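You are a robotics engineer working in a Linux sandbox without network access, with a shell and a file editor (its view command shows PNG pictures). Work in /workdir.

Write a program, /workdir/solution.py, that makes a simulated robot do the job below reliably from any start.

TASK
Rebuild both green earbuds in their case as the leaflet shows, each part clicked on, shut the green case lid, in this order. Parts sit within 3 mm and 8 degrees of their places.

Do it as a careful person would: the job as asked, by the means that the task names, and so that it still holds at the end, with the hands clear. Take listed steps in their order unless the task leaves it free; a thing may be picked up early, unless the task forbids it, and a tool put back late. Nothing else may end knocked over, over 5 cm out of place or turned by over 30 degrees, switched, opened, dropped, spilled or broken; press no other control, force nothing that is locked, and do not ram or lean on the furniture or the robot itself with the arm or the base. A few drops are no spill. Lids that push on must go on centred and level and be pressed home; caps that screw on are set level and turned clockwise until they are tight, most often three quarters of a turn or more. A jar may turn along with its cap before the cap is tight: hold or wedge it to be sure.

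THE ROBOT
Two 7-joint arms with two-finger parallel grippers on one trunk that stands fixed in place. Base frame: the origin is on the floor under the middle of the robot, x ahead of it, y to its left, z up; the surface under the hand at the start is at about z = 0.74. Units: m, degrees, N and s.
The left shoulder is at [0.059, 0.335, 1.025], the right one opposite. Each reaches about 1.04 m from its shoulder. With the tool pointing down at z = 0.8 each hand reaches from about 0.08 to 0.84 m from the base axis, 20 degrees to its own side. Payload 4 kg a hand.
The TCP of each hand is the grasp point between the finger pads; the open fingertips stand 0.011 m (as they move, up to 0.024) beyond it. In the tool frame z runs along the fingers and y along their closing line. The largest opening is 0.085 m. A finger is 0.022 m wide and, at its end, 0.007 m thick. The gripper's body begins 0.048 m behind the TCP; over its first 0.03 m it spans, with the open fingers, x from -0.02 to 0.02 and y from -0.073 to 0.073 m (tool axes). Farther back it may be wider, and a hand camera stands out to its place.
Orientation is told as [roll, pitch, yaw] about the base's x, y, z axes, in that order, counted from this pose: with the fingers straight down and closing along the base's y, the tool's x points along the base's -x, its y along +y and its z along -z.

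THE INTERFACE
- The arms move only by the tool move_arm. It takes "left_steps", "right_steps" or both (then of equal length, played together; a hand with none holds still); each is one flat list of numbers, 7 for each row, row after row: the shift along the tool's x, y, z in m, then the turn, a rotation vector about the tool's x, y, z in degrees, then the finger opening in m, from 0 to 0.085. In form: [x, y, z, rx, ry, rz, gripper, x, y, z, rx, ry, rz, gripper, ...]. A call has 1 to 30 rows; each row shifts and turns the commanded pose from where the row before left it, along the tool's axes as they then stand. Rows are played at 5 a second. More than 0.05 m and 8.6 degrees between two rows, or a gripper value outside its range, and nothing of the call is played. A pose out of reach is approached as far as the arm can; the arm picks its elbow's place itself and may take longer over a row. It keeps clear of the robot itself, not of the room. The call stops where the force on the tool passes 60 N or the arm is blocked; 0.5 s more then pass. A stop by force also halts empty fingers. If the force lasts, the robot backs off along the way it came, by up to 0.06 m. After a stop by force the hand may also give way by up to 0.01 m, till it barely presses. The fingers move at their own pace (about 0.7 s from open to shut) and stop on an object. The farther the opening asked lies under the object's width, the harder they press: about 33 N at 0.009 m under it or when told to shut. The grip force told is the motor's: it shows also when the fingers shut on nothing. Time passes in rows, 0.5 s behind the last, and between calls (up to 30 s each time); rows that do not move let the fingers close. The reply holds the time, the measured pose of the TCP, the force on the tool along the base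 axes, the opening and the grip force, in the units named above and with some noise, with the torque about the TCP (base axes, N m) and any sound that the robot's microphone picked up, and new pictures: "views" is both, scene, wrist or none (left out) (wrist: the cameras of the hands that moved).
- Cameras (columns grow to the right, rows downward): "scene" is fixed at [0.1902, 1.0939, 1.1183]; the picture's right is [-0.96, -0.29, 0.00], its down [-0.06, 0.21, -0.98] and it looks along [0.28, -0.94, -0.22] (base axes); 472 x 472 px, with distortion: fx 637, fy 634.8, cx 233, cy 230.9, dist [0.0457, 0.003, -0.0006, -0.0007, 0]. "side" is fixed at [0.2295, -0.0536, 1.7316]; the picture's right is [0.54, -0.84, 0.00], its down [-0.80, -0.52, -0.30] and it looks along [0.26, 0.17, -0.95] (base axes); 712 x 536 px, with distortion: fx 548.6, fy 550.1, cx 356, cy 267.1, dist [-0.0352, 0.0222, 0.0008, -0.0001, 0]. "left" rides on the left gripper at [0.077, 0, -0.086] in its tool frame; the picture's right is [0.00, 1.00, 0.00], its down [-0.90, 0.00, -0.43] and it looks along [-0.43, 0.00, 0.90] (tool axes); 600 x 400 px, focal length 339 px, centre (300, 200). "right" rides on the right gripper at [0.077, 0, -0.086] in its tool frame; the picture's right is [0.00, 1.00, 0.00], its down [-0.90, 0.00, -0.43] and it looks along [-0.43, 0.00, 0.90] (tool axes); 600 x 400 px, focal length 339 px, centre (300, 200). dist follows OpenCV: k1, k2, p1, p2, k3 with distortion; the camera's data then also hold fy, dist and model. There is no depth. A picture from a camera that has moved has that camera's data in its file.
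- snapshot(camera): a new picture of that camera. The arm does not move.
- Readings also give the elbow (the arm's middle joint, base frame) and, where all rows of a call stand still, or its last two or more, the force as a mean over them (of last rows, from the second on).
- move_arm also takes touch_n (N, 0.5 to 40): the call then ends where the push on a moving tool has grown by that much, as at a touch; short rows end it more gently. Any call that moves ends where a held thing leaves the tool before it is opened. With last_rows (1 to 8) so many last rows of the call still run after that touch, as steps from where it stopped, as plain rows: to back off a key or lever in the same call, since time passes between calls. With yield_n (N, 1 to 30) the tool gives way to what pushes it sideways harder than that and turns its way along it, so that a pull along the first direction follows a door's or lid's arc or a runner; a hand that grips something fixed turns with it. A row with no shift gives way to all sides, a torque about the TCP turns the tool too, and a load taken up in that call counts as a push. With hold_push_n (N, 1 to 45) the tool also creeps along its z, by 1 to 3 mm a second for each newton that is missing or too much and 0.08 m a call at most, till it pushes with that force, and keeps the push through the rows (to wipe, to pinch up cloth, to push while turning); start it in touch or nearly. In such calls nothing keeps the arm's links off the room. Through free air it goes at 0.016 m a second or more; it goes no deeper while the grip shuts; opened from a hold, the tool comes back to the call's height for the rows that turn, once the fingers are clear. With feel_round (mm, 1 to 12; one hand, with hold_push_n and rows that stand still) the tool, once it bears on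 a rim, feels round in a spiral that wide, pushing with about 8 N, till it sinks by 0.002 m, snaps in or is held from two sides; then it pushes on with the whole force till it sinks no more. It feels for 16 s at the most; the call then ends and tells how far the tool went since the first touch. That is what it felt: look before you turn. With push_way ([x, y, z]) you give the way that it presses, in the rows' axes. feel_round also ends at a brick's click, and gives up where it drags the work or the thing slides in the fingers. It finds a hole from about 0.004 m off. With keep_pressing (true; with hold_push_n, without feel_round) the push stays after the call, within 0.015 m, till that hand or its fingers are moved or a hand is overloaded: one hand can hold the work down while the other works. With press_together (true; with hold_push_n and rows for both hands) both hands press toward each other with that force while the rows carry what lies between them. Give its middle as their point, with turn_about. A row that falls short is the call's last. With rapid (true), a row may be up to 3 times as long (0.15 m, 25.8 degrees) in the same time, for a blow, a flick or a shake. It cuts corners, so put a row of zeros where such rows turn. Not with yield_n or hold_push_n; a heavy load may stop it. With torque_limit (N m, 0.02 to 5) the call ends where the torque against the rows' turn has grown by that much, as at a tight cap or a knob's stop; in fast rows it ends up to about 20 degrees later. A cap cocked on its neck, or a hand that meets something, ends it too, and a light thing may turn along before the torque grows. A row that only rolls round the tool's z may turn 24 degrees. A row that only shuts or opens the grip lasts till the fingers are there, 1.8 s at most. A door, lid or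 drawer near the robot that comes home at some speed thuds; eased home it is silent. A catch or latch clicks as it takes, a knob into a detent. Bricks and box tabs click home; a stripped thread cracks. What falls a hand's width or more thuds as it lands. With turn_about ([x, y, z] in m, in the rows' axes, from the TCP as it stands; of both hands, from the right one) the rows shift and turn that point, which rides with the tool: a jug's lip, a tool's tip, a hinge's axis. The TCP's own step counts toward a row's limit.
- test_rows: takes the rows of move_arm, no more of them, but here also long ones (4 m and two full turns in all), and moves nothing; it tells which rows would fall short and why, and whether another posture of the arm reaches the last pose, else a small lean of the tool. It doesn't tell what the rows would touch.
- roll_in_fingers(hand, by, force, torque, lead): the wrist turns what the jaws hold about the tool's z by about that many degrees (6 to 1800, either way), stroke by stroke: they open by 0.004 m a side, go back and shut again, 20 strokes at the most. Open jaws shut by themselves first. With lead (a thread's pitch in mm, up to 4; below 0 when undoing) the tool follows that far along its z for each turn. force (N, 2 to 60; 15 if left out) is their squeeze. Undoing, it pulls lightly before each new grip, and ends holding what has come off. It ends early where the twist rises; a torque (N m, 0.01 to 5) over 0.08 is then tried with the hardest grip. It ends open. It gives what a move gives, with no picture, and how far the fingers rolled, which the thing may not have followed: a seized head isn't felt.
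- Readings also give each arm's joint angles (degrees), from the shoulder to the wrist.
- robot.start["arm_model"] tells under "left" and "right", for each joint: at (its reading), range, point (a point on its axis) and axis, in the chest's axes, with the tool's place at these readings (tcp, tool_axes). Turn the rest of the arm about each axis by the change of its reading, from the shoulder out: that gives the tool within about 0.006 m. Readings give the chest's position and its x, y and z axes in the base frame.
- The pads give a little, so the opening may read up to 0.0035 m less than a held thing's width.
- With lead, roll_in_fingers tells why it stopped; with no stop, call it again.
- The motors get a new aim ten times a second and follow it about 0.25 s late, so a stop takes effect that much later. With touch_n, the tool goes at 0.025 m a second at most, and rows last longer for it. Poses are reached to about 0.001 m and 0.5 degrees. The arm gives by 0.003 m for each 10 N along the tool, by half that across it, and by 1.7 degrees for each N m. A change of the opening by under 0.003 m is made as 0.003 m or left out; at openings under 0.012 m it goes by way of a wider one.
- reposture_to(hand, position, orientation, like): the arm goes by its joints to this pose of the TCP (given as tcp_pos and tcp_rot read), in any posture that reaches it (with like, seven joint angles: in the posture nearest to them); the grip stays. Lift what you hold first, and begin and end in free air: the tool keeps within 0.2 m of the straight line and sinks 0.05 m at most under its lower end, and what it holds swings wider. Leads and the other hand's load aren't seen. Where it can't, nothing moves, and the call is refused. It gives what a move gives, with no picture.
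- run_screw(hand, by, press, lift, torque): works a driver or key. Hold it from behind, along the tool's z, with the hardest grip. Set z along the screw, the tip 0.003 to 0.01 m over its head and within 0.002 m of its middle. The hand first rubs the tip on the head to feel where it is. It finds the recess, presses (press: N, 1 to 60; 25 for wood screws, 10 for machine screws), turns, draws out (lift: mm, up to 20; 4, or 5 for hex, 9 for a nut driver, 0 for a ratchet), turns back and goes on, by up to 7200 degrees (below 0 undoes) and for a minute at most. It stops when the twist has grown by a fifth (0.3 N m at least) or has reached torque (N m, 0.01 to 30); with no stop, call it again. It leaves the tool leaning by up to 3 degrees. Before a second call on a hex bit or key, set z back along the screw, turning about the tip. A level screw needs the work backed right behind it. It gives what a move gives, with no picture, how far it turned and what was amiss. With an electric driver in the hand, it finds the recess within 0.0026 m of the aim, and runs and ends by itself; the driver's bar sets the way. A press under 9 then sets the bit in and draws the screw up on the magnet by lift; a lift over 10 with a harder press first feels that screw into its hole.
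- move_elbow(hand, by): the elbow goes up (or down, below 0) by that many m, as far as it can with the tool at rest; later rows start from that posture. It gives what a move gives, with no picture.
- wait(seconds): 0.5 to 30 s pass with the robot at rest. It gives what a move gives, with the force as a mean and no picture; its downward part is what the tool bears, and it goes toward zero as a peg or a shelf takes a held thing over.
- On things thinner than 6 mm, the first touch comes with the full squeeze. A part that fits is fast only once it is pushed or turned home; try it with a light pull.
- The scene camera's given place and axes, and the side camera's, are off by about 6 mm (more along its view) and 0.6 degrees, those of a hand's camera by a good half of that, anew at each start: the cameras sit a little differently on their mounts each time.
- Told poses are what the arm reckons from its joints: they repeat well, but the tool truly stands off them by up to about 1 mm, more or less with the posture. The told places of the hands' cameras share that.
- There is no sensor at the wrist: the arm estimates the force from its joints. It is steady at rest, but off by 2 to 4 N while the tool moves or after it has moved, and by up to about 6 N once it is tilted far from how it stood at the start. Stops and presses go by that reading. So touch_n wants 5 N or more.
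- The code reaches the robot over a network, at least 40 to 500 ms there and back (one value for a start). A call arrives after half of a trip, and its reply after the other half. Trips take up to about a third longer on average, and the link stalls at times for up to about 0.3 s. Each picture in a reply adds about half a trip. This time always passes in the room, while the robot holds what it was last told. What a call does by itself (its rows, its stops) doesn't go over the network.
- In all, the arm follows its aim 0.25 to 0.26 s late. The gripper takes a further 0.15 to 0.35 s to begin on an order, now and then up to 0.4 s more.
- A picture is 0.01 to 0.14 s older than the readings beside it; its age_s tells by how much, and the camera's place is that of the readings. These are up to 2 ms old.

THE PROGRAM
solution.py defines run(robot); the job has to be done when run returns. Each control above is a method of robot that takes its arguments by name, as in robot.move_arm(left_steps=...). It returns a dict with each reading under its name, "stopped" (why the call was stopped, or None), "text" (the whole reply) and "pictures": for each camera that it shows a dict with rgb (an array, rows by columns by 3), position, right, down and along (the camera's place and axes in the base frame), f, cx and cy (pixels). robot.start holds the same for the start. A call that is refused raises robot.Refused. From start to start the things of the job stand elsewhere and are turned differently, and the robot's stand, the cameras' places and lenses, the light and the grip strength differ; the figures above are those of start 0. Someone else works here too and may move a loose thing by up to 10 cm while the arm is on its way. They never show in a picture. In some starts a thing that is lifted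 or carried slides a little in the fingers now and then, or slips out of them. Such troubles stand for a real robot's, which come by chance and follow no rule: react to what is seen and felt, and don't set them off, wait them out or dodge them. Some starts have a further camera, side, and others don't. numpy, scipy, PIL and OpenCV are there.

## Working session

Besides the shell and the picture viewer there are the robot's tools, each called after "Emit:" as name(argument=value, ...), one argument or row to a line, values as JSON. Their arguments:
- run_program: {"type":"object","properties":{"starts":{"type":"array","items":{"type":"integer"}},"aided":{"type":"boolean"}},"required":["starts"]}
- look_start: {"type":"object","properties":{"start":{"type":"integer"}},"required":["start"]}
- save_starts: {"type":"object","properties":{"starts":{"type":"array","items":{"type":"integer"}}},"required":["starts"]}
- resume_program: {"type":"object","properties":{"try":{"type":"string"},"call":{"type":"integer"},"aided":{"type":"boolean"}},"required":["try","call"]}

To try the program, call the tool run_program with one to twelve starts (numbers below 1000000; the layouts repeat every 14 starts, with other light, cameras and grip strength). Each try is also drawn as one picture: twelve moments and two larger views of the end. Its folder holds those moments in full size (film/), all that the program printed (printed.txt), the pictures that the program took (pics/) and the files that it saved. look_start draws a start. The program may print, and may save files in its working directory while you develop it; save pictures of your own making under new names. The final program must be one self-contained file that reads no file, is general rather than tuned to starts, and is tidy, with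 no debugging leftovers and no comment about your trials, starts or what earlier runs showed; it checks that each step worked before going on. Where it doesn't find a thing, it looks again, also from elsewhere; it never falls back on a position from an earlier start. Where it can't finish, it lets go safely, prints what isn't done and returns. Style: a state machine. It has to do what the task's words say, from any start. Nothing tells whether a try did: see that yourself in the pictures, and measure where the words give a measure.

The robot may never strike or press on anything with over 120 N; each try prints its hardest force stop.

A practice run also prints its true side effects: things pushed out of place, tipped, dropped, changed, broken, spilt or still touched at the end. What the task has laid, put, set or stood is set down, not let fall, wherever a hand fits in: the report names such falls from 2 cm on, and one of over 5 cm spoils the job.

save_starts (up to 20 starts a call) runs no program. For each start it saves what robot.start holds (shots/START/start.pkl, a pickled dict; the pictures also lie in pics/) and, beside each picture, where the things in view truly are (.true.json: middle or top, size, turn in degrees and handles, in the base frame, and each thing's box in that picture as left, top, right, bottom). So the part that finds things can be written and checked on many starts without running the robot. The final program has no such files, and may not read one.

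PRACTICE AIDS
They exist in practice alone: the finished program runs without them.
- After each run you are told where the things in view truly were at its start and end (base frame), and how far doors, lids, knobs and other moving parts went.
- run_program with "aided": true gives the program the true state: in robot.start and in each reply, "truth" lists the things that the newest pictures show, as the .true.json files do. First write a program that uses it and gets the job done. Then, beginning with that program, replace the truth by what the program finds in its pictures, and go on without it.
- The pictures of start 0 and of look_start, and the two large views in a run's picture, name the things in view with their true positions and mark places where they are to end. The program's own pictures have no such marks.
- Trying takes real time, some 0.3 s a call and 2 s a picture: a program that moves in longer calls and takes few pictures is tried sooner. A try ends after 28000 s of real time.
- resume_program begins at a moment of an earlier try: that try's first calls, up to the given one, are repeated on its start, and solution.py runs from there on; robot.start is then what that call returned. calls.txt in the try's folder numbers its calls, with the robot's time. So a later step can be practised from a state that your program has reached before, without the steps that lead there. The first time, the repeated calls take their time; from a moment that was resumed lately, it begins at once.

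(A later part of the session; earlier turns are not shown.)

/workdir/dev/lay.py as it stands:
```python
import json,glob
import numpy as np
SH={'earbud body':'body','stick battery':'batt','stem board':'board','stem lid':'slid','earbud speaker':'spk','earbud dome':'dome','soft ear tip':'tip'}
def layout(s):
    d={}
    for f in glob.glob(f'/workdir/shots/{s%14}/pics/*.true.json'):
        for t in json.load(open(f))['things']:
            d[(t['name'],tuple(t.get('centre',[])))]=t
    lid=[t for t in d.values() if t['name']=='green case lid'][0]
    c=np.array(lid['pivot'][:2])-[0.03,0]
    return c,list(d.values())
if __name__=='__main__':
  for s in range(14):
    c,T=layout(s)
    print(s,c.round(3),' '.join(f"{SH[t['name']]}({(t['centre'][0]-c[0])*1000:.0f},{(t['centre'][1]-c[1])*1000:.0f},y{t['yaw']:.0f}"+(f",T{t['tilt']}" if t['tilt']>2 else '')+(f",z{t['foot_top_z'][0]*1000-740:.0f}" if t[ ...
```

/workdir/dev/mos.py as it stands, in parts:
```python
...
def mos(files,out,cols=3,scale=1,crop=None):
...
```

```bash
cd /workdir && cat dev/collect.py && cat runs/020_*/tr.txt | head -30 && python3 dev/lay.py
```

```text
import pickle
def run(robot):
    lid=[t for t in robot.start['truth'] if t['name']=='green case lid'][0]
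    c0=1000*np.array([lid['pivot'][0]-0.03,lid['pivot'][1],0.74])
    hands=[Hand(robot,'left'),Hand(robot,'right')]; LOG=[]; parts={}
    def shot(h,tag,**k):
        pic=h.picture(); LOG.append(dict(tag=tag,side=h.side,reply={a:b for a,b in h.reply.items() if a not in('pictures','text')},pic={a:b for a,b in pic.items() if a!='rgb'},**k))
        for t in h.reply['truth']:
            if 'size' in t and 'case' not in t['name'] and 'plug' not in t['name'] and 'lead' not in t['name']: parts[(t['name'],tuple(t['centre']))]=t
    def park(h): h.go(shifted(h.pose,[0,0,max(0,900-h.pose[2])]),pose_at([350,450*h.sign,975],0))
    def cam(h,place,pitches=(0,-10,-20,-30),yaw=0):
        for p in pitches:
            q=pose_at(place-attitude(yaw,p)@h.lens_place,yaw,p)
            if h.reaches(q): return q
    park(hands[1])
    for h in hands:
        h.go(cam(h,c0+[-140,40*h.sign,330])); shot(h,'over')
        h.go(pose_at(c0+[-90,80*h.sign,76],0))
        for o in (22,50,85): h.jaws(o); shot(h,'finger')
        for y in ((110,) if h.sign>0 else (-110,-330)):
            for x in (-270,-140,-10):
                q=cam(h,c0+[x,y,260]); h.go(q); shot(h,'survey')
        if h.sign>0:
            r=robot.test_rows(**h.steps(h.rows([h.pose+[400,0,0,0,0]],300))); print({a:b for a,b in r.items() if a!='pictures'},file=open('tr.txt','w'))
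            r=robot.test_rows(**h.steps(h.rows([h.pose+[-40,0,0,0,0]],300))); print({a:b for a,b in r.items() if a!='pictures'},file=open('tr.txt','a'))
        q=cam(h,c0+[-25,0,200],(0,))
        if q is not None: h.go(q); shot(h,'case')
        park(h)
    for h in hands:
        for t in list(parts.values()):
            p=1000*np.array(t['centre']); r=p-c0
            if (p[1]>0)!=(h.sign>0): continue
            for off in ((-45,70),(-45,-70),(-95,0)):
                low=r[0]+off[0]+100<25 or (abs(r[1]+off[1])>125 and r[0]+off[0]<20)
                hgt=140 if low else 190
                place=np.r_[p[:2]+np.array(off)*hgt/150,740+hgt]; q=cam(h,place)
                if q is None: continue
                q[2]=max(q[2],740+(28 if low else 82),740+1.73*(q[0]+25-c0[0]-120))
                if q[1]-c0[1]<-220 and q[0]>c0[0]+20: q[2]=max(q[2],810)
                top=max(830,q[2],h.pose[2])
                h.go(pose_at([*h.pose[:2],top],*h.pose[3:]),pose_at([*q[:2],top],*q[3:]),q); shot(h,'look',part=t)
        park(h)
    pickle.dump(dict(c0=c0,log=LOG,parts=list(parts.values()),start={s:(({a:b for a,b in robot.start['pictures'][s].items() if a!='rgb'})) for s in('left','right')},start_reply={a:b for a,b in robot.start.items() if a not in('pictures','text')}),open('log.pkl','wb'))
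{'stopped': None, 'text': 'left hand would fall short: row 1, 2 (row 1: joint 4 at its end (1 is at the shoulder); short by 0.131 m and 0.0 degrees; no clear posture reaches the last pose from here)', 'left hand would fall short': 'row 1, 2 (row 1: joint 4 at its end (1 is at the shoulder); short by 0.131 m and 0.0 degrees; no clear posture reaches the last pose from here)', 'truth': [{'name': 'earbud body', 'centre': [0.527, -0.205, 0.742], 'size': [0.044, 0.018, 0.005], 'yaw': -73.0, 'tilt': 0, 'foot_top_z': [0.74, 0.745]}, {'name': 'earbud body', 'centre': [0.477, 0.048, 0.742], 'size': [0.044, 0.018, 0.005], 'yaw': -10.0, 'tilt': 0, 'foot_top_z': [0.74, 0.745]}, {'name': 'stick battery', 'centre': [0.561, 0.088, 0.746], 'size': [0.021, 0.006, 0.004], 'yaw': -75.0, 'tilt': 0, 'foot_top_z': [0.744, 0.748]}, {'name': 'stem board', 'centre': [0.542, 0.152, 0.747], 'size': [0.021, 0.006, 0.002], 'yaw': -94.0, 'tilt': 54, 'foot_top_z': [0.744, 0.75]}, {'name': 'stem lid', 'centre': [0.628, 0.174, 0.747], 'size': [0.025, 0.01, 0.006], 'yaw': -110.0, 'tilt': 0, 'foot_top_z': [0.744, 0.749]}, {'name': 'earbud speaker', 'centre': [0.408, 0.044, 0.743], 'size': [0.012, 0.012, 0.006], 'yaw': 81.0, 'tilt': 0, 'foot_top_z': [0.74, 0.746]}, {'name': 'earbud dome', 'centre': [0.446, 0.21, 0.747], 'size': [0.018, 0.018, 0.013], 'yaw': 100.0, 'tilt': 0, 'foot_top_z': [0.74, 0.753]}, {'name': 'soft ear tip', 'centre': [0.625, -0.362, 0.745], 'size': [0.012, 0.012, 0.008], 'yaw': -27.0, 'tilt': 123, 'foot_top_z': [0.737, 0.753]}, {'name': 'stick battery', 'centre': [0.553, -0.023, 0.746], 'size': [0.021, 0.006, 0.004], 'yaw': -110.0, 'tilt': 0, 'foot_top_z': [0.744, 0.748]}, {'name': 'stem board', 'centre': [0.587, -0.052, 0.747], 'size': [0.021, 0.006, 0.002], 'yaw': -106.0, 'tilt': 9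, 'foot_top_z': [0.744, 0.749]}, {'name': 'stem lid', 'centre': [0.647, -0.059, 0.747], 'size': [0.025, 0.01, 0.006], 'yaw': -109.0, 'tilt': 0, 'foot_top_z': [0.744, 0.749]}, {'name': 'earbud speaker', 'centre': [0.538, 0.016, 0.747], 'size': [0.012, 0.012, 0.006], 'yaw': -101.0, 'tilt': 0, 'foot_top_z': [0.744, 0.75]}, {'name': 'earbud dome', 'centre': [0.448, -0.016, 0.747], 'size': [0.018, 0.018, 0.013], 'yaw': -56.0, 'tilt': 0, 'foot_top_z': [0.74, 0.753]}, {'name': 'soft ear tip', 'centre': [0.701, -0.007, 0.744], 'size': [0.012, 0.012, 0.008], 'yaw': 163.0, 'tilt': 0, 'foot_top_z': [0.74, 0.748]}, {'name': 'green case lid', 'centre': [0.661, 0.03, 0.777], 'handles': [[0.665, 0.03, 0.806]], 'moves': 'turns', 'axis': [0.0, 1.0, 0.0], 'pivot': [0.638, 0.03, 0.753], 'now': 106.0, 'shut_open': [0.0, 106.0]}, {'name': 'green earbud case', 'centre': [0.608, 0.03, 0.748], 'size': [0.062, 0.058, 0.008], 'yaw': -90.0, 'tilt': 0, 'foot_top_z': [0.744, 0.753]}]}
{'stopped': None, 'text': 'every row is in reach', 'every row is in reach': '', 'truth': [{'name': 'earbud body', 'centre': [0.527, -0.205, 0.742], 'size': [0.044, 0.018, 0.005], 'yaw': -73.0, 'tilt': 0, 'foot_top_z': [0.74, 0.745]}, {'name': 'earbud body', 'centre': [0.477, 0.048, 0.742], 'size': [0.044, 0.018, 0.005], 'yaw': -10.0, 'tilt': 0, 'foot_top_z': [0.74, 0.745]}, {'name': 'stick battery', 'centre': [0.561, 0.088, 0.746], 'size': [0.021, 0.006, 0.004], 'yaw': -75.0, 'tilt': 0, 'foot_top_z': [0.744, 0.748]}, {'name': 'stem board', 'centre': [0.542, 0.152, 0.747], 'size': [0.021, 0.006, 0.002], 'yaw': -94.0, 'tilt': 54, 'foot_top_z': [0.744, 0.75]}, {'name': 'stem lid', 'centre': [0.628, 0.174, 0.747], 'size': [0.025, 0.01, 0.006], 'yaw': -110.0, 'tilt': 0, 'foot_top_z': [0.744, 0.749]}, {'name': 'earbud speaker',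 'centre': [0.408, 0.044, 0.743], 'size': [0.012, 0.012, 0.006], 'yaw': 81.0, 'tilt': 0, 'foot_top_z': [0.74, 0.746]}, {'name': 'earbud dome', 'centre': [0.446, 0.21, 0.747], 'size': [0.018, 0.018, 0.013], 'yaw': 100.0, 'tilt': 0, 'foot_top_z': [0.74, 0.753]}, {'name': 'soft ear tip', 'centre': [0.625, -0.362, 0.745], 'size': [0.012, 0.012, 0.008], 'yaw': -27.0, 'tilt': 123, 'foot_top_z': [0.737, 0.753]}, {'name': 'stick battery', 'centre': [0.553, -0.023, 0.746], 'size': [0.021, 0.006, 0.004], 'yaw': -110.0, 'tilt': 0, 'foot_top_z': [0.744, 0.748]}, {'name': 'stem board', 'centre': [0.587, -0.052, 0.747], 'size': [0.021, 0.006, 0.002], 'yaw': -106.0, 'tilt': 9, 'foot_top_z': [0.744, 0.749]}, {'name': 'stem lid', 'centre': [0.647, -0.059, 0.747], 'size': [0.025, 0.01, 0.006], 'yaw': -109.0, 'tilt': 0, 'foot_top_z': [0.744, 0.749]}, {'name': 'earbud speaker', 'centre': [0.538, 0.016, 0.747], 'size': [0.012, 0.012, 0.006], 'yaw': -101.0, 'tilt': 0, 'foot_top_z': [0.744, 0.75]}, {'name': 'earbud dome', 'centre': [0.448, -0.016, 0.747], 'size': [0.018, 0.018, 0.013], 'yaw': -56.0, 'tilt': 0, 'foot_top_z': [0.74, 0.753]}, {'name': 'soft ear tip', 'centre': [0.701, -0.007, 0.744], 'size': [0.012, 0.012, 0.008], 'yaw': 163.0, 'tilt': 0, 'foot_top_z': [0.74, 0.748]}, {'name': 'green case lid', 'centre': [0.661, 0.03, 0.777], 'handles': [[0.665, 0.03, 0.806]], 'moves': 'turns', 'axis': [0.0, 1.0, 0.0], 'pivot': [0.638, 0.03, 0.753], 'now': 106.0, 'shut_open': [0.0, 106.0]}, {'name': 'green earbud case', 'centre': [0.608, 0.03, 0.748], 'size': [0.062, 0.058, 0.008], 'yaw': -90.0, 'tilt': 0, 'foot_top_z': [0.744, 0.753]}]}
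{'stopped': None, 'text': 'left hand would fall short: row 1, 2 (row 1: joint 4 at its end (1 is at the shoulder); short by 0.181 m and 0.0 degrees; no clear posture reaches the last pose from here)', 'left hand would fall short': 'row 1, 2 (row 1: joint 4 at its end (1 is at the shoulder); short by 0.181 m and 0.0 degrees; no clear posture reaches the last pose from here)', 'truth': [{'name': 'earbud body', 'centre': [0.701, 0.049, 0.746], 'size': [0.044, 0.018, 0.005], 'yaw': -66.0, 'tilt': 0, 'foot_top_z': [0.744, 0.749]}, {'name': 'earbud body', 'centre': [0.51, -0.093, 0.742], 'size': [0.044, 0.018, 0.005], 'yaw': 155.0, 'tilt': 0, 'foot_top_z': [0.74, 0.745]}, {'name': 'stick battery', 'centre': [0.606, 0.082, 0.746], 'size': [0.021, 0.006, 0.004], 'yaw': -73.0, 'tilt': 0, 'foot_top_z': [0.744, 0.748]}, {'name': 'stem board', 'centre': [0.634, 0.015, 0.746], 'size': [0.021, 0.006, 0.002], 'yaw': -97.0, 'tilt': 22, 'foot_top_z': [0.744, 0.749]}, {'name': 'stem lid', 'centre': [0.659, 0.007, 0.749], 'size': [0.025, 0.01, 0.006], 'yaw': -98.0, 'tilt': 9, 'foot_top_z': [0.744, 0.754]}, {'name': 'earbud speaker', 'centre': [0.786, 0.067, 0.743], 'size': [0.012, 0.012, 0.006], 'yaw': -172.0, 'tilt': 0, 'foot_top_z': [0.74, 0.746]}, {'name': 'earbud dome', 'centre': [0.76, -0.085, 0.747], 'size': [0.018, 0.018, 0.013], 'yaw': 15.0, 'tilt': 0, 'foot_top_z': [0.74, 0.753]}, {'name': 'soft ear tip', 'centre': [0.702, -0.136, 0.748], 'size': [0.012, 0.012, 0.008], 'yaw': -27.0, 'tilt': 0, 'foot_top_z': [0.744, 0.752]}, {'name': 'stick battery', 'centre': [0.578, -0.094, 0.746], 'size': [0.021, 0.006, 0.004], 'yaw': -104.0, 'tilt': 0, 'foot_top_z': [0.744, 0.748]}, {'name': 'stem board', 'centre': [0.634, -0.183, 0.745], 'size': [0.021, 0.006, 0.002], 'yaw': -70.0, 'tilt': 0,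 'foot_top_z': [0.744, 0.746]}, {'name': 'stem lid', 'centre': [0.61, -0.143, 0.747], 'size': [0.025, 0.01, 0.006], 'yaw': -120.0, 'tilt': 0, 'foot_top_z': [0.744, 0.749]}, {'name': 'earbud speaker', 'centre': [0.528, -0.025, 0.743], 'size': [0.012, 0.012, 0.006], 'yaw': -53.0, 'tilt': 0, 'foot_top_z': [0.74, 0.746]}, {'name': 'earbud dome', 'centre': [0.583, 0.011, 0.751], 'size': [0.018, 0.018, 0.013], 'yaw': 138.0, 'tilt': 0, 'foot_top_z': [0.744, 0.757]}, {'name': 'soft ear tip', 'centre': [0.569, -0.034, 0.748], 'size': [0.012, 0.012, 0.008], 'yaw': 40.0, 'tilt': 0, 'foot_top_z': [0.744, 0.752]}, {'name': 'green case lid', 'centre': [0.711, -0.07, 0.777], 'handles': [[0.715, -0.07, 0.806]], 'moves': 'turns', 'axis': [0.0, 1.0, 0.0], 'pivot': [0.688, -0.07, 0.753], 'now': 106.0, 'shut_open': [0.0, 106.0]}, {'name': 'green earbud case', 'centre': [0.658, -0.07, 0.748], 'size': [0.062, 0.058, 0.008], 'yaw': -90.0, 'tilt': 0, 'foot_top_z': [0.744, 0.753]}]}
{'stopped': None, 'text': 'every row is in reach', 'every row is in reach': '', 'truth': [{'name': 'earbud body', 'centre': [0.701, 0.049, 0.746], 'size': [0.044, 0.018, 0.005], 'yaw': -66.0, 'tilt': 0, 'foot_top_z': [0.744, 0.749]}, {'name': 'earbud body', 'centre': [0.51, -0.093, 0.742], 'size': [0.044, 0.018, 0.005], 'yaw': 155.0, 'tilt': 0, 'foot_top_z': [0.74, 0.745]}, {'name': 'stick battery', 'centre': [0.606, 0.082, 0.746], 'size': [0.021, 0.006, 0.004], 'yaw': -73.0, 'tilt': 0, 'foot_top_z': [0.744, 0.748]}, {'name': 'stem board', 'centre': [0.634, 0.015, 0.746], 'size': [0.021, 0.006, 0.002], 'yaw': -97.0, 'tilt': 22, 'foot_top_z': [0.744, 0.749]}, {'name': 'stem lid', 'centre': [0.659, 0.007, 0.749], 'size': [0.025, 0.01, 0.006], 'yaw': -98.0, 'tilt': 9, 'foot_top_z': [0.744, 0.754]}, {'name': 'earbud speaker',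 'centre': [0.786, 0.067, 0.743], 'size': [0.012, 0.012, 0.006], 'yaw': -172.0, 'tilt': 0, 'foot_top_z': [0.74, 0.746]}, {'name': 'earbud dome', 'centre': [0.76, -0.085, 0.747], 'size': [0.018, 0.018, 0.013], 'yaw': 15.0, 'tilt': 0, 'foot_top_z': [0.74, 0.753]}, {'name': 'soft ear tip', 'centre': [0.702, -0.136, 0.748], 'size': [0.012, 0.012, 0.008], 'yaw': -27.0, 'tilt': 0, 'foot_top_z': [0.744, 0.752]}, {'name': 'stick battery', 'centre': [0.578, -0.094, 0.746], 'size': [0.021, 0.006, 0.004], 'yaw': -104.0, 'tilt': 0, 'foot_top_z': [0.744, 0.748]}, {'name': 'stem board', 'centre': [0.634, -0.183, 0.745], 'size': [0.021, 0.006, 0.002], 'yaw': -70.0, 'tilt': 0, 'foot_top_z': [0.744, 0.746]}, {'name': 'stem lid', 'centre': [0.61, -0.143, 0.747], 'size': [0.025, 0.01, 0.006], 'yaw': -120.0, 'tilt': 0, 'foot_top_z': [0.744, 0.749]}, {'name': 'earbud speaker', 'centre': [0.528, -0.025, 0.743], 'size': [0.012, 0.012, 0.006], 'yaw': -53.0, 'tilt': 0, 'foot_top_z': [0.74, 0.746]}, {'name': 'earbud dome', 'centre': [0.583, 0.011, 0.751], 'size': [0.018, 0.018, 0.013], 'yaw': 138.0, 'tilt': 0, 'foot_top_z': [0.744, 0.757]}, {'name': 'soft ear tip', 'centre': [0.569, -0.034, 0.748], 'size': [0.012, 0.012, 0.008], 'yaw': 40.0, 'tilt': 0, 'foot_top_z': [0.744, 0.752]}, {'name': 'green case lid', 'centre': [0.711, -0.07, 0.777], 'handles': [[0.715, -0.07, 0.806]], 'moves': 'turns', 'axis': [0.0, 1.0, 0.0], 'pivot': [0.688, -0.07, 0.753], 'now': 106.0, 'shut_open': [0.0, 106.0]}, {'name': 'green earbud case', 'centre': [0.658, -0.07, 0.748], 'size': [0.062, 0.058, 0.008], 'yaw': -90.0, 'tilt': 0, 'foot_top_z': [0.744, 0.753]}]}
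0 [0.608 0.03 ] body(-81,-235,y-73) body(-131,18,y-10) batt(-47,58,y-75) batt(-55,-54,y-110) board(-66,121,y-94,T54) board(-21,-82,y-106,T9) slid(20,143,y-110) slid(39,-89,y-109) spk(-200,14,y81) spk(-70,-15,y-101) dome(-162,180,y99) dome(-160,-46,y-56) tip(17,-392,y-28,T123) tip(93,-37,y163) [('purple wide plug', [0.58, -0.318, 0.744])]
1 [ 0.558 -0.12 ] body(-169,-134,y-175) body(25,-266,y37) batt(29,159,y-63) batt(-60,-106,y-98) board(12,103,y-85) board(8,-71,y-68,T14) slid(-73,18,y-94) slid(17,-142,y-79) spk(-216,-73,y-131) spk(-67,-50,y84) dome(111,231,y68) dome(81,110,y52,T18) tip(-174,120,y-31) tip(-148,-75,y-171) [('purple wide plug', [0.531, -0.468, 0.744])]
2 [0.558 0.03 ] body(81,68,y-34,T10) body(92,227,y164) batt(-27,59,y-69) batt(-81,-84,y-82) board(-42,156,y-78) board(-27,-59,y-108,T32) slid(41,152,y-104) slid(-12,-157,y-85) spk(-146,69,y166) spk(33,-262,y-107) dome(36,-112,y101) dome(-141,-173,y17) tip(-161,126,y-42) tip(-63,84,y-8) [('green earbud case', [0.558, 0.03, 0.748])]
3 [ 0.658 -0.07 ] body(43,119,y-66) body(-148,-23,y155) batt(-52,152,y-73) batt(-80,-24,y-104) board(-24,85,y-97,T22) board(-24,-113,y-70) slid(1,77,y-98,T9) slid(-48,-73,y-120) spk(128,137,y-172) spk(-130,45,y-53) dome(102,-15,y15) dome(-75,81,y138) tip(44,-66,y-27) tip(-89,36,y40) [('green earbud case', [0.658, -0.07, 0.748])]
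4 [0.558 0.08 ] body(103,-230,y86) body(-101,-172,y-18) batt(36,62,y-105) batt(-19,-62,y-64,T11) board(-54,61,y-70) board(-39,-104,y-102,T90) slid(10,155,y-111) slid(23,-123,y-99) spk(66,59,y4) spk(-135,-29,y140) dome(-63,19,y70) dome(-88,-65,y121) tip(-103,-26,y-99) tip(-139,22,y-80) [('purple wide plug', [0.531, -0.268, 0.744])]
5 [0.608 0.03 ] body(70,184,y15) body(-154,-147,y-35) batt(-40,154,y-70) batt(-77,-10,y-113) board(7,74,y-83,T12) board(3,-69,y-118,z7) slid(41,119,y-100) slid(-75,-61,y-79) spk(-159,78,y87) spk(4,160,y138) dome(-109,142,y-72,T23) dome(56,-236,y69) tip(-53,59,y-170) tip(44,-137,y32) [('purple wide plug', [0.58, -0.318, 0.744])]
6 [ 0.608 -0.07 ] body(-60,71,y-165) body(-144,183,y-85) batt(36,61,y-113) batt(-79,-117,y-87,T90) board(11,161,y-102) board(-10,-62,y-83,T10) slid(33,114,y-96) slid(35,-123,y-104) spk(91,33,y-84) spk(89,-220,y-58) dome(-206,45,y165) dome(-150,28,y27) tip(-68,12,y-157) tip(-75,-52,y-130) [('green earbud case', [0.608, -0.07, 0.748])]
7 [0.558 0.08 ] body(-152,49,y-31) body(-30,152,y-3) batt(32,66,y-96,T180) batt(45,-116,y-107) board(-27,59,y-79,T32) board(38,-73,y-114) slid(46,121,y-67) slid(19,-127,y-92) spk(-75,45,y-28) spk(-54,-46,y44) dome(-171,151,y-104) dome(10,-266,y149) tip(-82,-6,y67) tip(-138,-47,y147) [('purple lead', [0.42, -0.294, 0.742])]
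8 [ 0.558 -0.12 ] body(-75,-59,y-30) body(-183,133,y-54) batt(-67,39,y-69) batt(44,-106,y-57) board(-39,59,y-81) board(-21,-76,y-80,T14) slid(-4,82,y-69,T7) slid(29,-153,y-81) spk(-198,221,y106) spk(-154,-224,y94) dome(94,-78,y-170) dome(37,154,y25) tip(44,92,y118) tip(-66,125,y27) [('green earbud case', [0.558, -0.12, 0.748])]
9 [0.558 0.08 ] body(-170,-98,y-6) body(59,102,y-27) batt(-24,69,y-105,z7) batt(-78,-118,y-89,T90) board(-79,-8,y-113) board(-8,-73,y-103,T15) slid(-67,52,y-90) slid(-62,-69,y-88) spk(28,57,y-1) spk(-155,65,y-54) dome(-102,38,y41) dome(-2,-229,y-108) tip(27,229,y-72) tip(45,-139,y-163) [('green earbud case', [0.558, 0.08, 0.748])]
10 [ 0.608 -0.07 ] body(-83,204,y107,T7) body(-150,46,y177) batt(-68,56,y-94) batt(33,-107,y-95) board(-59,130,y-101) board(-22,-80,y-107,T9) slid(-5,106,y-73) slid(-1,-148,y-85) spk(-133,-62,y-125) spk(-46,-206,y132) dome(-21,156,y-66) dome(-70,-95,y-137) tip(12,221,y133) tip(-195,-89,y-97) [('green earbud case', [0.608, -0.07, 0.748])]
11 [ 0.558 -0.02 ] body(-113,155,y-36,T9) body(108,-68,y-85) batt(39,114,y-54) batt(-37,-62,y-91) board(-36,79,y-94) board(-30,-128,y-81,T21) slid(12,64,y-95,z7) slid(14,-104,y-69) spk(-75,-77,y-98) spk(108,-177,y35) dome(-110,-129,y17,T20) dome(-180,-152,y-53) tip(-95,240,y115) tip(-73,92,y-163) [('purple wide plug', [0.531, -0.368, 0.744])]
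12 [ 0.558 -0.02 ] body(63,-104,y-54) body(95,235,y-178) batt(-36,62,y-65) batt(-9,-72,y-117,T17) board(-73,26,y-115) board(18,-82,y-89,T8) slid(19,127,y-65) slid(27,-159,y-90) spk(99,103,y101) spk(-184,-4,y80) dome(-54,-70,y-19) dome(64,153,y-169) tip(-74,-131,y130) tip(98,-232,y-7) [('green earbud case', [0.558, -0.02, 0.748])]
13 [ 0.608 -0.07 ] body(68,35,y134) body(-169,-52,y116) batt(-72,37,y-75) batt(-69,-163,y-89) board(3,63,y-93,z7) board(-42,-106,y-67,T34) slid(16,124,y-120) slid(11,-138,y-58) spk(-41,154,y113) spk(138,-45,y102) dome(58,223,y172) dome(-71,88,y-5) tip(-104,221,y115) tip(-52,-45,y-102) [('green earbud case', [0.608, -0.07, 0.748])]
```

```bash
cd /workdir && ls runs/020_start28 runs/020_start28/pics | head -80; cat dev/mos.py; cat dev/m1.py; cat dev/e1.py; cat dev/fing2.py; cat dev/fing.py
```

```text
runs/020_start28:
calls.txt
film
film.png
pics
printed.txt
solution.py
tr.txt

runs/020_start28/pics:
000_left.json
000_left.png
000_right.json
000_right.png
000_scene.json
000_scene.png
000_side.json
000_side.png
003_left.json
003_left.png
008_left.json
008_left.png
012_left.json
012_left.png
016_left.json
016_left.png
018_left.json
018_left.png
021_left.json
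021_left.png
023_left.json
023_left.png
028_left.json
028_left.png
032_right.json
032_right.png
037_right.json
037_right.png
041_right.json
041_right.png
044_right.json
044_right.png
047_right.json
047_right.png
049_right.json
049_right.png
052_right.json
052_right.png
055_right.json
055_right.png
057_right.json
057_right.png
060_right.json
060_right.png
062_right.json
062_right.png
066_left.json
066_left.png
069_left.json
069_left.png
071_left.json
071_left.png
074_left.json
074_left.png
076_left.json
076_left.png
079_left.json
079_left.png
081_left.json
081_left.png
084_left.json
084_left.png
086_left.json
086_left.png
089_left.json
089_left.png
091_left.json
091_left.png
094_left.json
094_left.png
import sys,cv2,numpy as np
def mos(files,out,cols=3,scale=1,crop=None):
    ims=[]
    for f in files:
        im=cv2.imread(f)
        if crop: im=im[crop[1]:crop[3],crop[0]:crop[2]]
        im=cv2.resize(im,None,fx=scale,fy=scale,interpolation=cv2.INTER_CUBIC if scale>1 else cv2.INTER_AREA)
        cv2.putText(im,f.split('/')[-1][:-4],(3,14),0,0.5,(0,255,255),1)
        ims.append(im)
    while len(ims)%cols: ims.append(np.zeros_like(ims[0]))
    cv2.imwrite(out,np.vstack([np.hstack(ims[i:i+cols]) for i in range(0,len(ims),cols)]))
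import numpy as np, cv2, pickle
from scipy.spatial.transform import Rotation as Rot
MM=0.001
DOWN=np.diag([-1.,1.,-1.])
def spin(yaw): return Rot.from_euler('z',yaw,degrees=True).as_matrix()
def attitude(yaw,lean=(0,0)): return Rot.from_rotvec([lean[0],lean[1],0],degrees=True).as_matrix()@spin(yaw)@DOWN
def reach_of(o): return 0.02057-0.05715+np.sqrt(0.05715**2-(o/2-0.0058)**2)+0.004
class Hand:
    def __init__(s,robot,side):
        s.robot,s.side=robot,side; s.sign=1 if side=='left' else -1; s.grip=0.085; s.heard=[]; s.read(robot.start)
    def read(s,r):
        s.r=r; s.p=np.array(r[s.side+'_tcp_pos']); s.R=Rot.from_euler('xyz',r[s.side+'_tcp_rot'],degrees=True).as_matrix()@DOWN
        s.f=np.array(r[s.side+'_wrist_force']); s.o=r[s.side+'_opening']
        if r.get('heard'): s.heard.append(r['heard'])
    def angles(s,R):
        ax=np.cross([0,0,-1],R[:,2]); n=np.linalg.norm(ax); lean=ax[:2]*np.degrees(np.arctan2(n,-R[2,2]))/max(n,1e-12)
        M=attitude(0,lean).T@R; yaw=-np.degrees(np.arctan2(M[1,0],M[0,0]))
        return np.r_[s.sign*((s.sign*yaw+45)%360-45),lean]
    def rows(s,way,step=0.045):
        p,R=s.p,s.R; out=[]
        for q,Q in way:
            Q=R if Q is None else Q; p0,a,b=p,s.angles(R),s.angles(Q)
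            n=int(max(np.linalg.norm(q-p0)/step,(abs(b[0]-a[0])+np.linalg.norm(b[1:]-a[1:]))/8.3))+1
            for t in np.arange(1,n+1)/n:
                c=a+t*(b-a); p1,R1=p0+t*(q-p0),attitude(c[0],c[1:])
                out.append([*(R.T@(p1-p)),*Rot.from_matrix(R.T@R1).as_rotvec(degrees=True)]); p,R=p1,R1
        return out
    def play(s,rows,rest=0,**k):
        rows=list(rows)+[[0]*6]*rest
        while rows:
            ch,rows=rows[:30],rows[30:]; kk={a:b for a,b in k.items() if a!='views' or not rows}
            s.read(s.robot.move_arm(**{s.side+'_steps':[float(v) for row in ch for v in (*row,s.grip)]},**kk))
            if s.r['stopped']: return False
        return True
    def go(s,p,R=None,rest=1,step=0.045,**k): return s.play(s.rows([(np.array(p,float),R)],step),rest,**k)
    def fine(s,p,R=None,tol=0.0004,tries=5):
        R=s.R if R is None else R; p=np.array(p,float)
        if np.linalg.norm(s.p-p)>0.0015 or Rot.from_matrix(s.R.T@R).magnitude()>0.015: s.go(p,R)
        for i in range(tries):
            e=s.R.T@(p-s.p); w=Rot.from_matrix(s.R.T@R).as_rotvec(degrees=True)
            if np.linalg.norm(e)<tol and np.linalg.norm(w)<0.5: break
            g=0.9 if np.linalg.norm(e)>0.001 else 0.5
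            s.play([[*(g*e-[0,0,0.003]),*(0.6*w)],[0,0,0.003,0,0,0]],1)
    def shift(s,d,step=0.001,rest=0,**k): return s.go(s.p+d,None,rest,step,**k)
    def jaws(s,g):
        s.grip=g; s.play([],1); s.play([],1)
    def look(s): s.play([],1,views='wrist'); return s.r
    def st(s): return f"p={np.round((s.p-s.c0)*1000,1)} f={s.f} o={s.o*1000:.1f} {s.r.get('heard') or ''} {'STOP' if s.r['stopped'] else ''}"
SH={'body':'earbud body','batt':'stick battery','board':'stem board','slid':'stem lid','spk':'earbud speaker','dome':'earbud dome','tip':'soft ear tip'}
def truth(r,kind,near):
    c=[t for t in r['truth'] if t['name']==SH[kind]]
    return min(c,key=lambda t:np.linalg.norm(np.array(t['centre'][:2])-near[:2])) if c else None
def tshow(t,c0): return 'none' if t is None else f"c={np.round((np.array(t['centre'])-c0)*1000)} yaw={t['yaw']} tilt={t['tilt']} z={np.round(np.array(t['foot_top_z'])*1000-740)}"
PICK={4:dict(body=(-101,-172),batt=(36,62),board=(-54,61),slid=(10,155),spk=(-135,-29),dome=(-63,19),tip=(-139,22)),
      12:dict(body=(63,-104),batt=(-36,62),board=(-73,26),slid=(19,127),spk=(-184,-4),dome=(-54,-70),tip=(-74,-131)),
      8:dict(body=(-75,-59),batt=(-67,39),board=(-39,59),slid=(29,-153),spk=(-154,-224),dome=(37,154),tip=(44,92))}
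#        width, open, lift of tips, seat x, grip cmd, release, pitch
SPEC=dict(body=(9.5,20,0.7,11,6.5,19,0),batt=(6,13,1,11,4.7,14,0),board=(6,13,0,11,4.7,14,-12),slid=(10,18,0.7,11,6.5,22,0),spk=(12,22,1.5,-11.3,9,20,0),dome=(18,28,1,-11.3,15,25,0),tip=(12,22,0,-11.3,9.5,22,0))
def run(robot):
    log=open('log.txt','w',buffering=1)
    def P(*a): print(*a,file=log)
    lid=[t for t in robot.start['truth'] if t['name']=='green case lid'][0]
    c0=np.array([lid['pivot'][0]-0.03,lid['pivot'][1],0.74]); lay=4 if c0[1]>0.05 else 12 if c0[1]>-0.05 else 8
    L,Rr=Hand(robot,'left'),Hand(robot,'right'); L.c0=Rr.c0=c0
    if lay==8: L,Rr=Rr,L
    Rr.go([0.35,Rr.sign*0.45,1.0]); H=L; H.read(Rr.r)
    def push(top,tag):
        out=[str(H.heard)]
        for i in range(20):
            if H.heard or H.f[2]>top: break
            H.play([[*(H.R.T@[0,0,-0.002]),0,0,0]],2); out.append(f'{(H.p[2]-0.74-0.0246)*1000:.1f}/{H.f[2]:.0f}')
        P(tag,*out,H.st())
    for kind,(w,op,lift,sx,cmd,rel,pitch) in SPEC.items():
        near=c0+[*np.array(PICK[lay][kind])*MM,0]; T=Rot.from_euler('y',pitch,degrees=True).as_matrix(); low=np.array([0.011*(pitch!=0),0,reach_of(w*MM)])
        H.grip=op*MM; H.go([*H.p[:2],0.86]); H.go(near+[0,0,0.12],attitude(0)); t=truth(H.look(),kind,near); P(kind,tshow(t,c0),'call',H.r['time'])
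        p=np.array(t['centre']); yaw=t['yaw']+180
        if kind=='body': p[:2]+=spin(yaw)[:2,0]*0.009
        if kind in('spk','dome','tip'): yaw=0
        if kind in('batt','board','slid') and lay==8: yaw+=180
        p[2]=t['foot_top_z'][0]; R=attitude(yaw)@T; q=p-R@low
        H.go([*q[:2],0.86],R); H.go(q+[0,0,0.018],R); H.fine(q+[0,0,0.003],R)
        H.shift([0,0,-0.012],touch_n=6); H.play([],2); z=H.p[2]; P(' touch',round((z-q[2])*1000,1))
        if lift: H.fine([*q[:2],z+lift*MM+reach_of(w*MM)-reach_of(op*MM)],R,0.0003)
        H.jaws(cmd*MM); P(' grip',round((H.p[2]-z)*1000,1),H.o,H.r[H.side+'_grip_force'])
        H.go([*H.p[:2],0.82]); t=truth(H.look(),kind,H.p); P(' held',tshow(t,H.p+H.R@low),'o',H.o,H.r[H.side+'_grip_force'])
        if t['centre'][2]<0.77: continue
        off=(H.R@T.T).T@(np.array(t['centre'])-H.p-H.R@low); dx=0 if kind=='body' else -off[0]
        H.go([*H.p[:2],0.85]); s=c0+[sx*MM,0.0135,0]; R=attitude(0)@T; q=s-R@low-[dx,0,0]
        H.go([q[0]-0.01,q[1],0.85],R); top={'tip':0.028,'dome':0.022}.get(kind,0.016)
        H.fine(q+[0,0,top+lift*MM+0.002],R); H.look()
        H.heard=[]; H.shift([0,0,-0.022],touch_n=5); H.play([],2); P(' contact',np.round((H.p-q)*1000,1))
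        push(6 if kind in('body','batt','board','spk') else 14,' hold')
        P(' pressed',tshow(truth(H.look(),kind,s),c0))
        H.play([[*(H.R.T@[0,0,max(H.f[2]-2,0)/1850]),0,0,0]],1); H.jaws(rel*MM); H.go([*H.p[:2],0.80],step=0.01)
        t=truth(H.look(),kind,s); P(' left',tshow(t,c0),H.heard)
        if not H.heard:
            H.jaws(0.0); s=s-[0.009*(kind=='body'),0,0]; H.fine([*s[:2],t['foot_top_z'][1]+0.0246+0.003],attitude(0)); H.shift([0,0,-0.012],touch_n=5); H.play([],2); P(' press',H.st())
            push(24,' push')
            H.go([*s[:2],0.80],step=0.01); H.jaws(0.03); P(' left',tshow(truth(H.look(),kind,s),c0),H.heard)
    H.jaws(0.0); H.go([*H.p[:2],0.86]); D=0.023; H.heard=[]
    def at(th,gap=0): 
        a=np.radians(th); return c0+[0.030-0.048*np.cos(a)+(D+gap)*np.sin(a)+0.011,0,0.013+0.048*np.sin(a)+(D+gap)*np.cos(a)+0.0246]
    q=at(106,0.014); H.go([*q[:2],0.86],attitude(0)); H.go(q)
    for th in (106,90,75,60,45,30,20,10,5):
        H.go(at(th),step=0.004,touch_n=12); l=[t for t in H.look()['truth'] if t['name']=='green case lid']; P(th,H.st(),l and l[0]['now'],H.heard)
    H.shift([0,0,-0.02],touch_n=6); H.play([],2); push(12,'lid'); H.go([*H.p[:2],0.86],step=0.01); H.look()
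import sys; sys.path.insert(0,'dev')
from fing import *
def edges(o,m,zt):
    e,t,L,w,w2,ta,tb=m
    E=[]
    for s in (1,-1):
        yi,yo=s*(o/2+e),s*(o/2+t)
        E+=[((w,yi+s*0.0015,zt),(w,yo,zt),5,0),((w,yo,zt),(w,yo+s*ta,zt-L),14,1),((-w2,yi,zt-0.002),(-w2,yi+s*tb,zt-L),14,3),((w,yi+s*0.002,zt-L),(w,yo,zt-L),4,4)]
    P=[];D=[];K=[]
    for a,b,n,k in E:
        a,b=np.array(a),np.array(b); t=np.linspace(.12,.88,n)[:,None]; P.append(a+t*(b-a)); D.append(np.tile((b-a)/np.linalg.norm(b-a),(n,1))); K+=[k]*n
    return np.vstack(P),np.vstack(D),np.array(K)
cal=pickle.load(open('dev/gx1.pkl','rb'))[0]; keys=list(cal)
F={k:[c for c in cams(f'runs/007_start{k[0]}',k[1]) if c['e']['tag']=='finger'] for k in keys}
m=np.array([0,0.0067,0.035,0.011,0.011,0,0]); zts=np.array([0.0113,0.0222,0.0243,0.0246]); X={k:cal[k].copy() for k in keys}
OP=[0.085,0.045,0.022,0.012]
for it,reach in enumerate((6,5,4,3,2,2,2)):
    obs={}
    for k in keys:
        for i,c in enumerate(F[k]):
            P,D,K=edges(c['e']['op'],m,zts[i]); uv=pr(X[k],P); t=pr(X[k],P+D*1e-4)-uv; t/=np.linalg.norm(t,axis=1)[:,None]; n=np.c_[t[:,1],-t[:,0]]
            q,w=search(c['im'].astype('f4'),uv,n,reach); obs[k,i]=(q,n,np.clip(w/40,0,1))
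    def one(k,x,mm,zz,sel=range(4)):
        out=[]
        for i in sel:
            P,D,K=edges(F[k][i]['e']['op'],mm,zz[i]); q,n,w=obs[k,i]; out.append(w*np.sum((pr(x,P)-q)*n,1))
        return np.concatenate(out)
    def res(v):
        mm=v[:7].copy(); mm[4]=0.011
        return np.concatenate([one(k,v[11+6*j:17+6*j],mm,v[7:11]) for j,k in enumerate(keys)]+[(v[11+6*j:17+6*j]-cal[k])/np.repeat([0.0005,0.002],3) for j,k in enumerate(keys)]+[(v[:11]-np.r_[m,zts])])
    v=least_squares(res,np.concatenate([m,zts]+[X[k] for k in keys]),loss='soft_l1',f_scale=0.3,x_scale=1e-3).x
    m=v[:7]; zts=v[7:11]; X={k:v[11+6*j:17+6*j] for j,k in enumerate(keys)}
print((m*1000).round(2),(zts*1000).round(2)); r=res(v)[:8*4*74].reshape(8,4,74)
for kk in (0,1,3,4): print(kk,np.median(r[:,:,K==kk],axis=(0,2)).round(2),np.median(np.abs(r[:,:,K==kk])).round(2))
for k in keys:
    x=least_squares(lambda x:one(k,x,m,zts,(0,2)),X[k],loss='cauchy',f_scale=0.3,x_scale=1e-3).x
    print(k,np.degrees(X[k][:3]-cal[k][:3]).round(2),((X[k]-cal[k])[3:]*1000).round(2),'| alone',np.degrees(x[:3]-cal[k][:3]).round(2),((x-X[k])[3:]*1000).round(2))
pickle.dump(X,open('dev/fx.pkl','wb'))
import sys; sys.path.insert(0,'dev')
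from cal import *
from scipy.ndimage import map_coordinates, gaussian_filter
A=np.radians(25.5)
RC=np.array([[0,1,0],[-np.cos(A),0,-np.sin(A)],[-np.sin(A),0,np.cos(A)]]).T
PC=np.array([0.077,0,-0.086])
def edges(o,m,zt):
    e,t,L,w=m
    E=[]
    for s in (1,-1):
        yi,yo=s*(o/2+e),s*(o/2+t)
        E+=[((w,yi,zt),(w,yo,zt),5,0),((w,yo,zt),(w,yo,zt-L),14,1),((w,yi,zt),(-w,yi,zt),10,2),((-w,yi,zt),(-w,yi,zt-L),14,3),((w,yi+s*0.002,zt-L),(w,yo,zt-L),4,4)]
    P=[];D=[];K=[]
    for a,b,n,k in E:
        a,b=np.array(a),np.array(b); t=np.linspace(.15,.85,n)[:,None]; P.append(a+t*(b-a)); D.append(np.tile((b-a)/np.linalg.norm(b-a),(n,1))); K+=[k]*n
    return np.vstack(P),np.vstack(D),np.array(K)
def pr(x,P):
    R=RC@Rot.from_rotvec(x[:3]).as_matrix(); q=(P-PC-RC@x[3:6])@R
    return np.c_[299.5+339.2*q[:,0]/q[:,2],199.5+339.2*q[:,1]/q[:,2]]
def search(im,uv,n,reach):
    s=np.arange(-reach-1,reach+1.01,0.25); t=np.c_[-n[:,1],n[:,0]]
    prof=0
    for k in (-1,0,1):
        g=uv[:,None]+s[None,:,None]*n[:,None]+k*t[:,None]
        prof=prof+cv2.remap(im,g[...,0].astype('f4'),g[...,1].astype('f4'),cv2.INTER_LINEAR)/3
    d=np.linalg.norm(prof[:,8:]-prof[:,:-8],axis=2); s=s[4:-4]
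    d=gaussian_filter(d,(0,1.5)); i=np.argmax(d*np.exp(-(s/reach)**2/2),1); i=np.clip(i,1,len(s)-2); r=np.arange(len(i))
    for _ in range(3): i=np.clip(i+np.argmax(np.c_[d[r,i-1],d[r,i],d[r,i+1]],1)-1,1,len(s)-2)
    a,b,c=d[r,i-1],d[r,i],d[r,i+1]; off=s[i]+0.25*np.clip(0.5*(a-c)/np.minimum(a-2*b+c,-1e-6),-1,1)
    return uv+off[:,None]*n,b
if __name__=='__main__':
    cal=pickle.load(open('dev/cal.pkl','rb')); keys=list(cal)
    F={k:[c for c in cams(f'runs/007_start{k[0]}',k[1]) if c['e']['tag']=='finger'] for k in keys}
    m=np.array([0,0.007,0.0375,0.011]); zts=np.array([0.0113,0.0222,0.0243,0.0246]); X={k:np.r_[cal[k][:3],0,0,0] for k in keys}
    for it,reach in enumerate((10,8,6,4,3,2,2,2)):
        obs={}
        for k in keys:
            for i,c in enumerate(F[k]):
                P,D,K=edges(c['e']['op'],m,zts[i]); uv=pr(X[k],P); t=pr(X[k],P+D*1e-4)-uv; t/=np.linalg.norm(t,axis=1)[:,None]; n=np.c_[t[:,1],-t[:,0]]
                q,w=search(c['im'].astype('f4'),uv,n,reach); obs[k,i]=(q,n,np.clip(w/40,0,1))
        def res(v,free=it>2):
            mm=np.r_[v[:3],0.011] if free else m; zz=np.r_[v[3:6],0.0246] if free else zts; out=[]
            for j,k in enumerate(keys):
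                x=v[6+6*j:12+6*j]
                for i,c in enumerate(F[k]):
                    P,D,K=edges(c['e']['op'],mm,zz[i]); q,n,w=obs[k,i]; out.append(w*np.sum((pr(x,P)-q)*n,1))
            return np.concatenate(out+[(v[6+6*j:9+6*j]-cal[k][:3])/0.003 for j,k in enumerate(keys)]+[(v[:6]-np.r_[m[:3],zts[:3]])])
        v=least_squares(res,np.concatenate([m[:3],zts[:3]]+[X[k] for k in keys]),loss='cauchy',f_scale=reach/6,x_scale=1e-3).x
        m[:3]=v[:3]; zts[:3]=v[3:6]; X={k:v[6+6*j:12+6*j] for j,k in enumerate(keys)}
    print(m*1000,zts*1000); r=res(v)[:8*4*94].reshape(8,4,94)
    for kk in range(5): print(kk,np.median(r[:,:,K==kk],axis=(0,2)).round(2),np.median(np.abs(r[:,:,K==kk])).round(2))
    for k in keys: print(k,np.degrees(X[k][:3]).round(2),(X[k][3:]*1000).round(2),'| BA',np.degrees(cal[k][:3]).round(2),(cal[k][3:]*1000).round(1), [c['e']['op'] for c in F[k]])
    pickle.dump(X,open('dev/fx.pkl','wb'))
    ims=[]
    for k,i in ((keys[0],0),(keys[7],3)):
        c=F[k][i]; im=cv2.resize(c['im'],None,fx=4,fy=4,interpolation=cv2.INTER_CUBIC); P,_,_=edges(c['e']['op'],m,zts[i])
        for u in pr(X[k],P): cv2.circle(im,tuple(((u+.5)*4).astype(int)),1,(255,255,0),-1)
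        ims.append(im[880:1600,300:900] if i==0 else im[880:1600,900:1500])
    cv2.imwrite('v/a.png',np.hstack(ims))
    for k in keys[:4]:
        d=np.array([c['e']['R'].T@(c['p']-c['e']['p']) for c in cams(f'runs/007_start{k[0]}',k[1])]); print(k,d.mean(0).round(4),(d.std(0)*1000).round(2),(d[:4].std(0)*1000).round(2))
```

View /workdir/start0/pics/000_side.png

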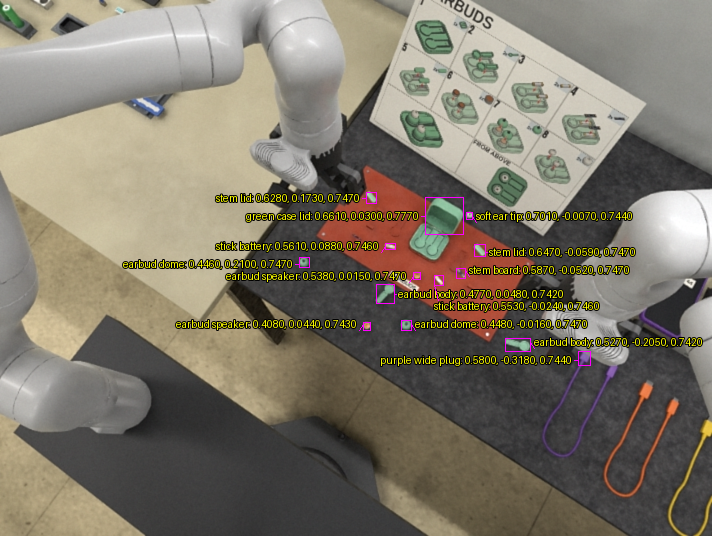

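```bash
cd /workdir && python3 -c "
import sys; sys.path.insert(0,'dev')
from mos import mos
d='runs/020_start28/pics/'
mos([d+f+'.png' for f in ['003_left','018_left','021_left','023_left','028_left','032_right','047_right','049_right','052_right','055_right','057_right','060_right']],'v/a.png',3,1)
import glob
fs=sorted(glob.glob(d+'*.png')); print(len(fs),[f.split('/')[-1] for f in fs[22:]])
mos(fs[24:36],'v/b.png',3,1)
"; tail -5 runs/020_start28/calls.txt; tail -5 runs/020_start31/calls.txt; cat runs/020_start28/pics/018_left.json
```

```text
67 ['062_right.png', '066_left.png', '069_left.png', '071_left.png', '074_left.png', '076_left.png', '079_left.png', '081_left.png', '084_left.png', '086_left.png', '089_left.png', '091_left.png', '094_left.png', '096_left.png', '099_left.png', '101_left.png', '104_left.png', '106_left.png', '108_left.png', '111_left.png', '113_left.png', '116_left.png', '118_left.png', '122_right.png', '124_right.png', '127_right.png', '129_right.png', '131_right.png', '134_right.png', '136_right.png', '138_right.png', '141_right.png', '143_right.png', '145_right.png', '147_right.png', '150_right.png', '152_right.png', '154_right.png', '157_right.png', '159_right.png', '161_right.png', '163_right.png', '166_right.png', '168_right.png', '170_right.png']
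137 229.0 s move_arm
138 229.9 s move_arm
139 232.9 s move_arm
140 233.8 s move_arm
141 236.3 s move_arm
46 62.7 s move_arm
47 65.5 s move_arm
48 66.4 s move_arm
49 70.7 s move_arm
50 74.9 s move_arm
{"position": [0.3381, 0.1405, 0.9999], "right": [-0.0013, 1.0, 0.0019], "down": [0.9021, 0.0004, 0.4316], "along": [0.4316, 0.0023, -0.9021], "f": 339.2, "cx": 300.0, "cy": 200.0, "age_s": 0.036}
```

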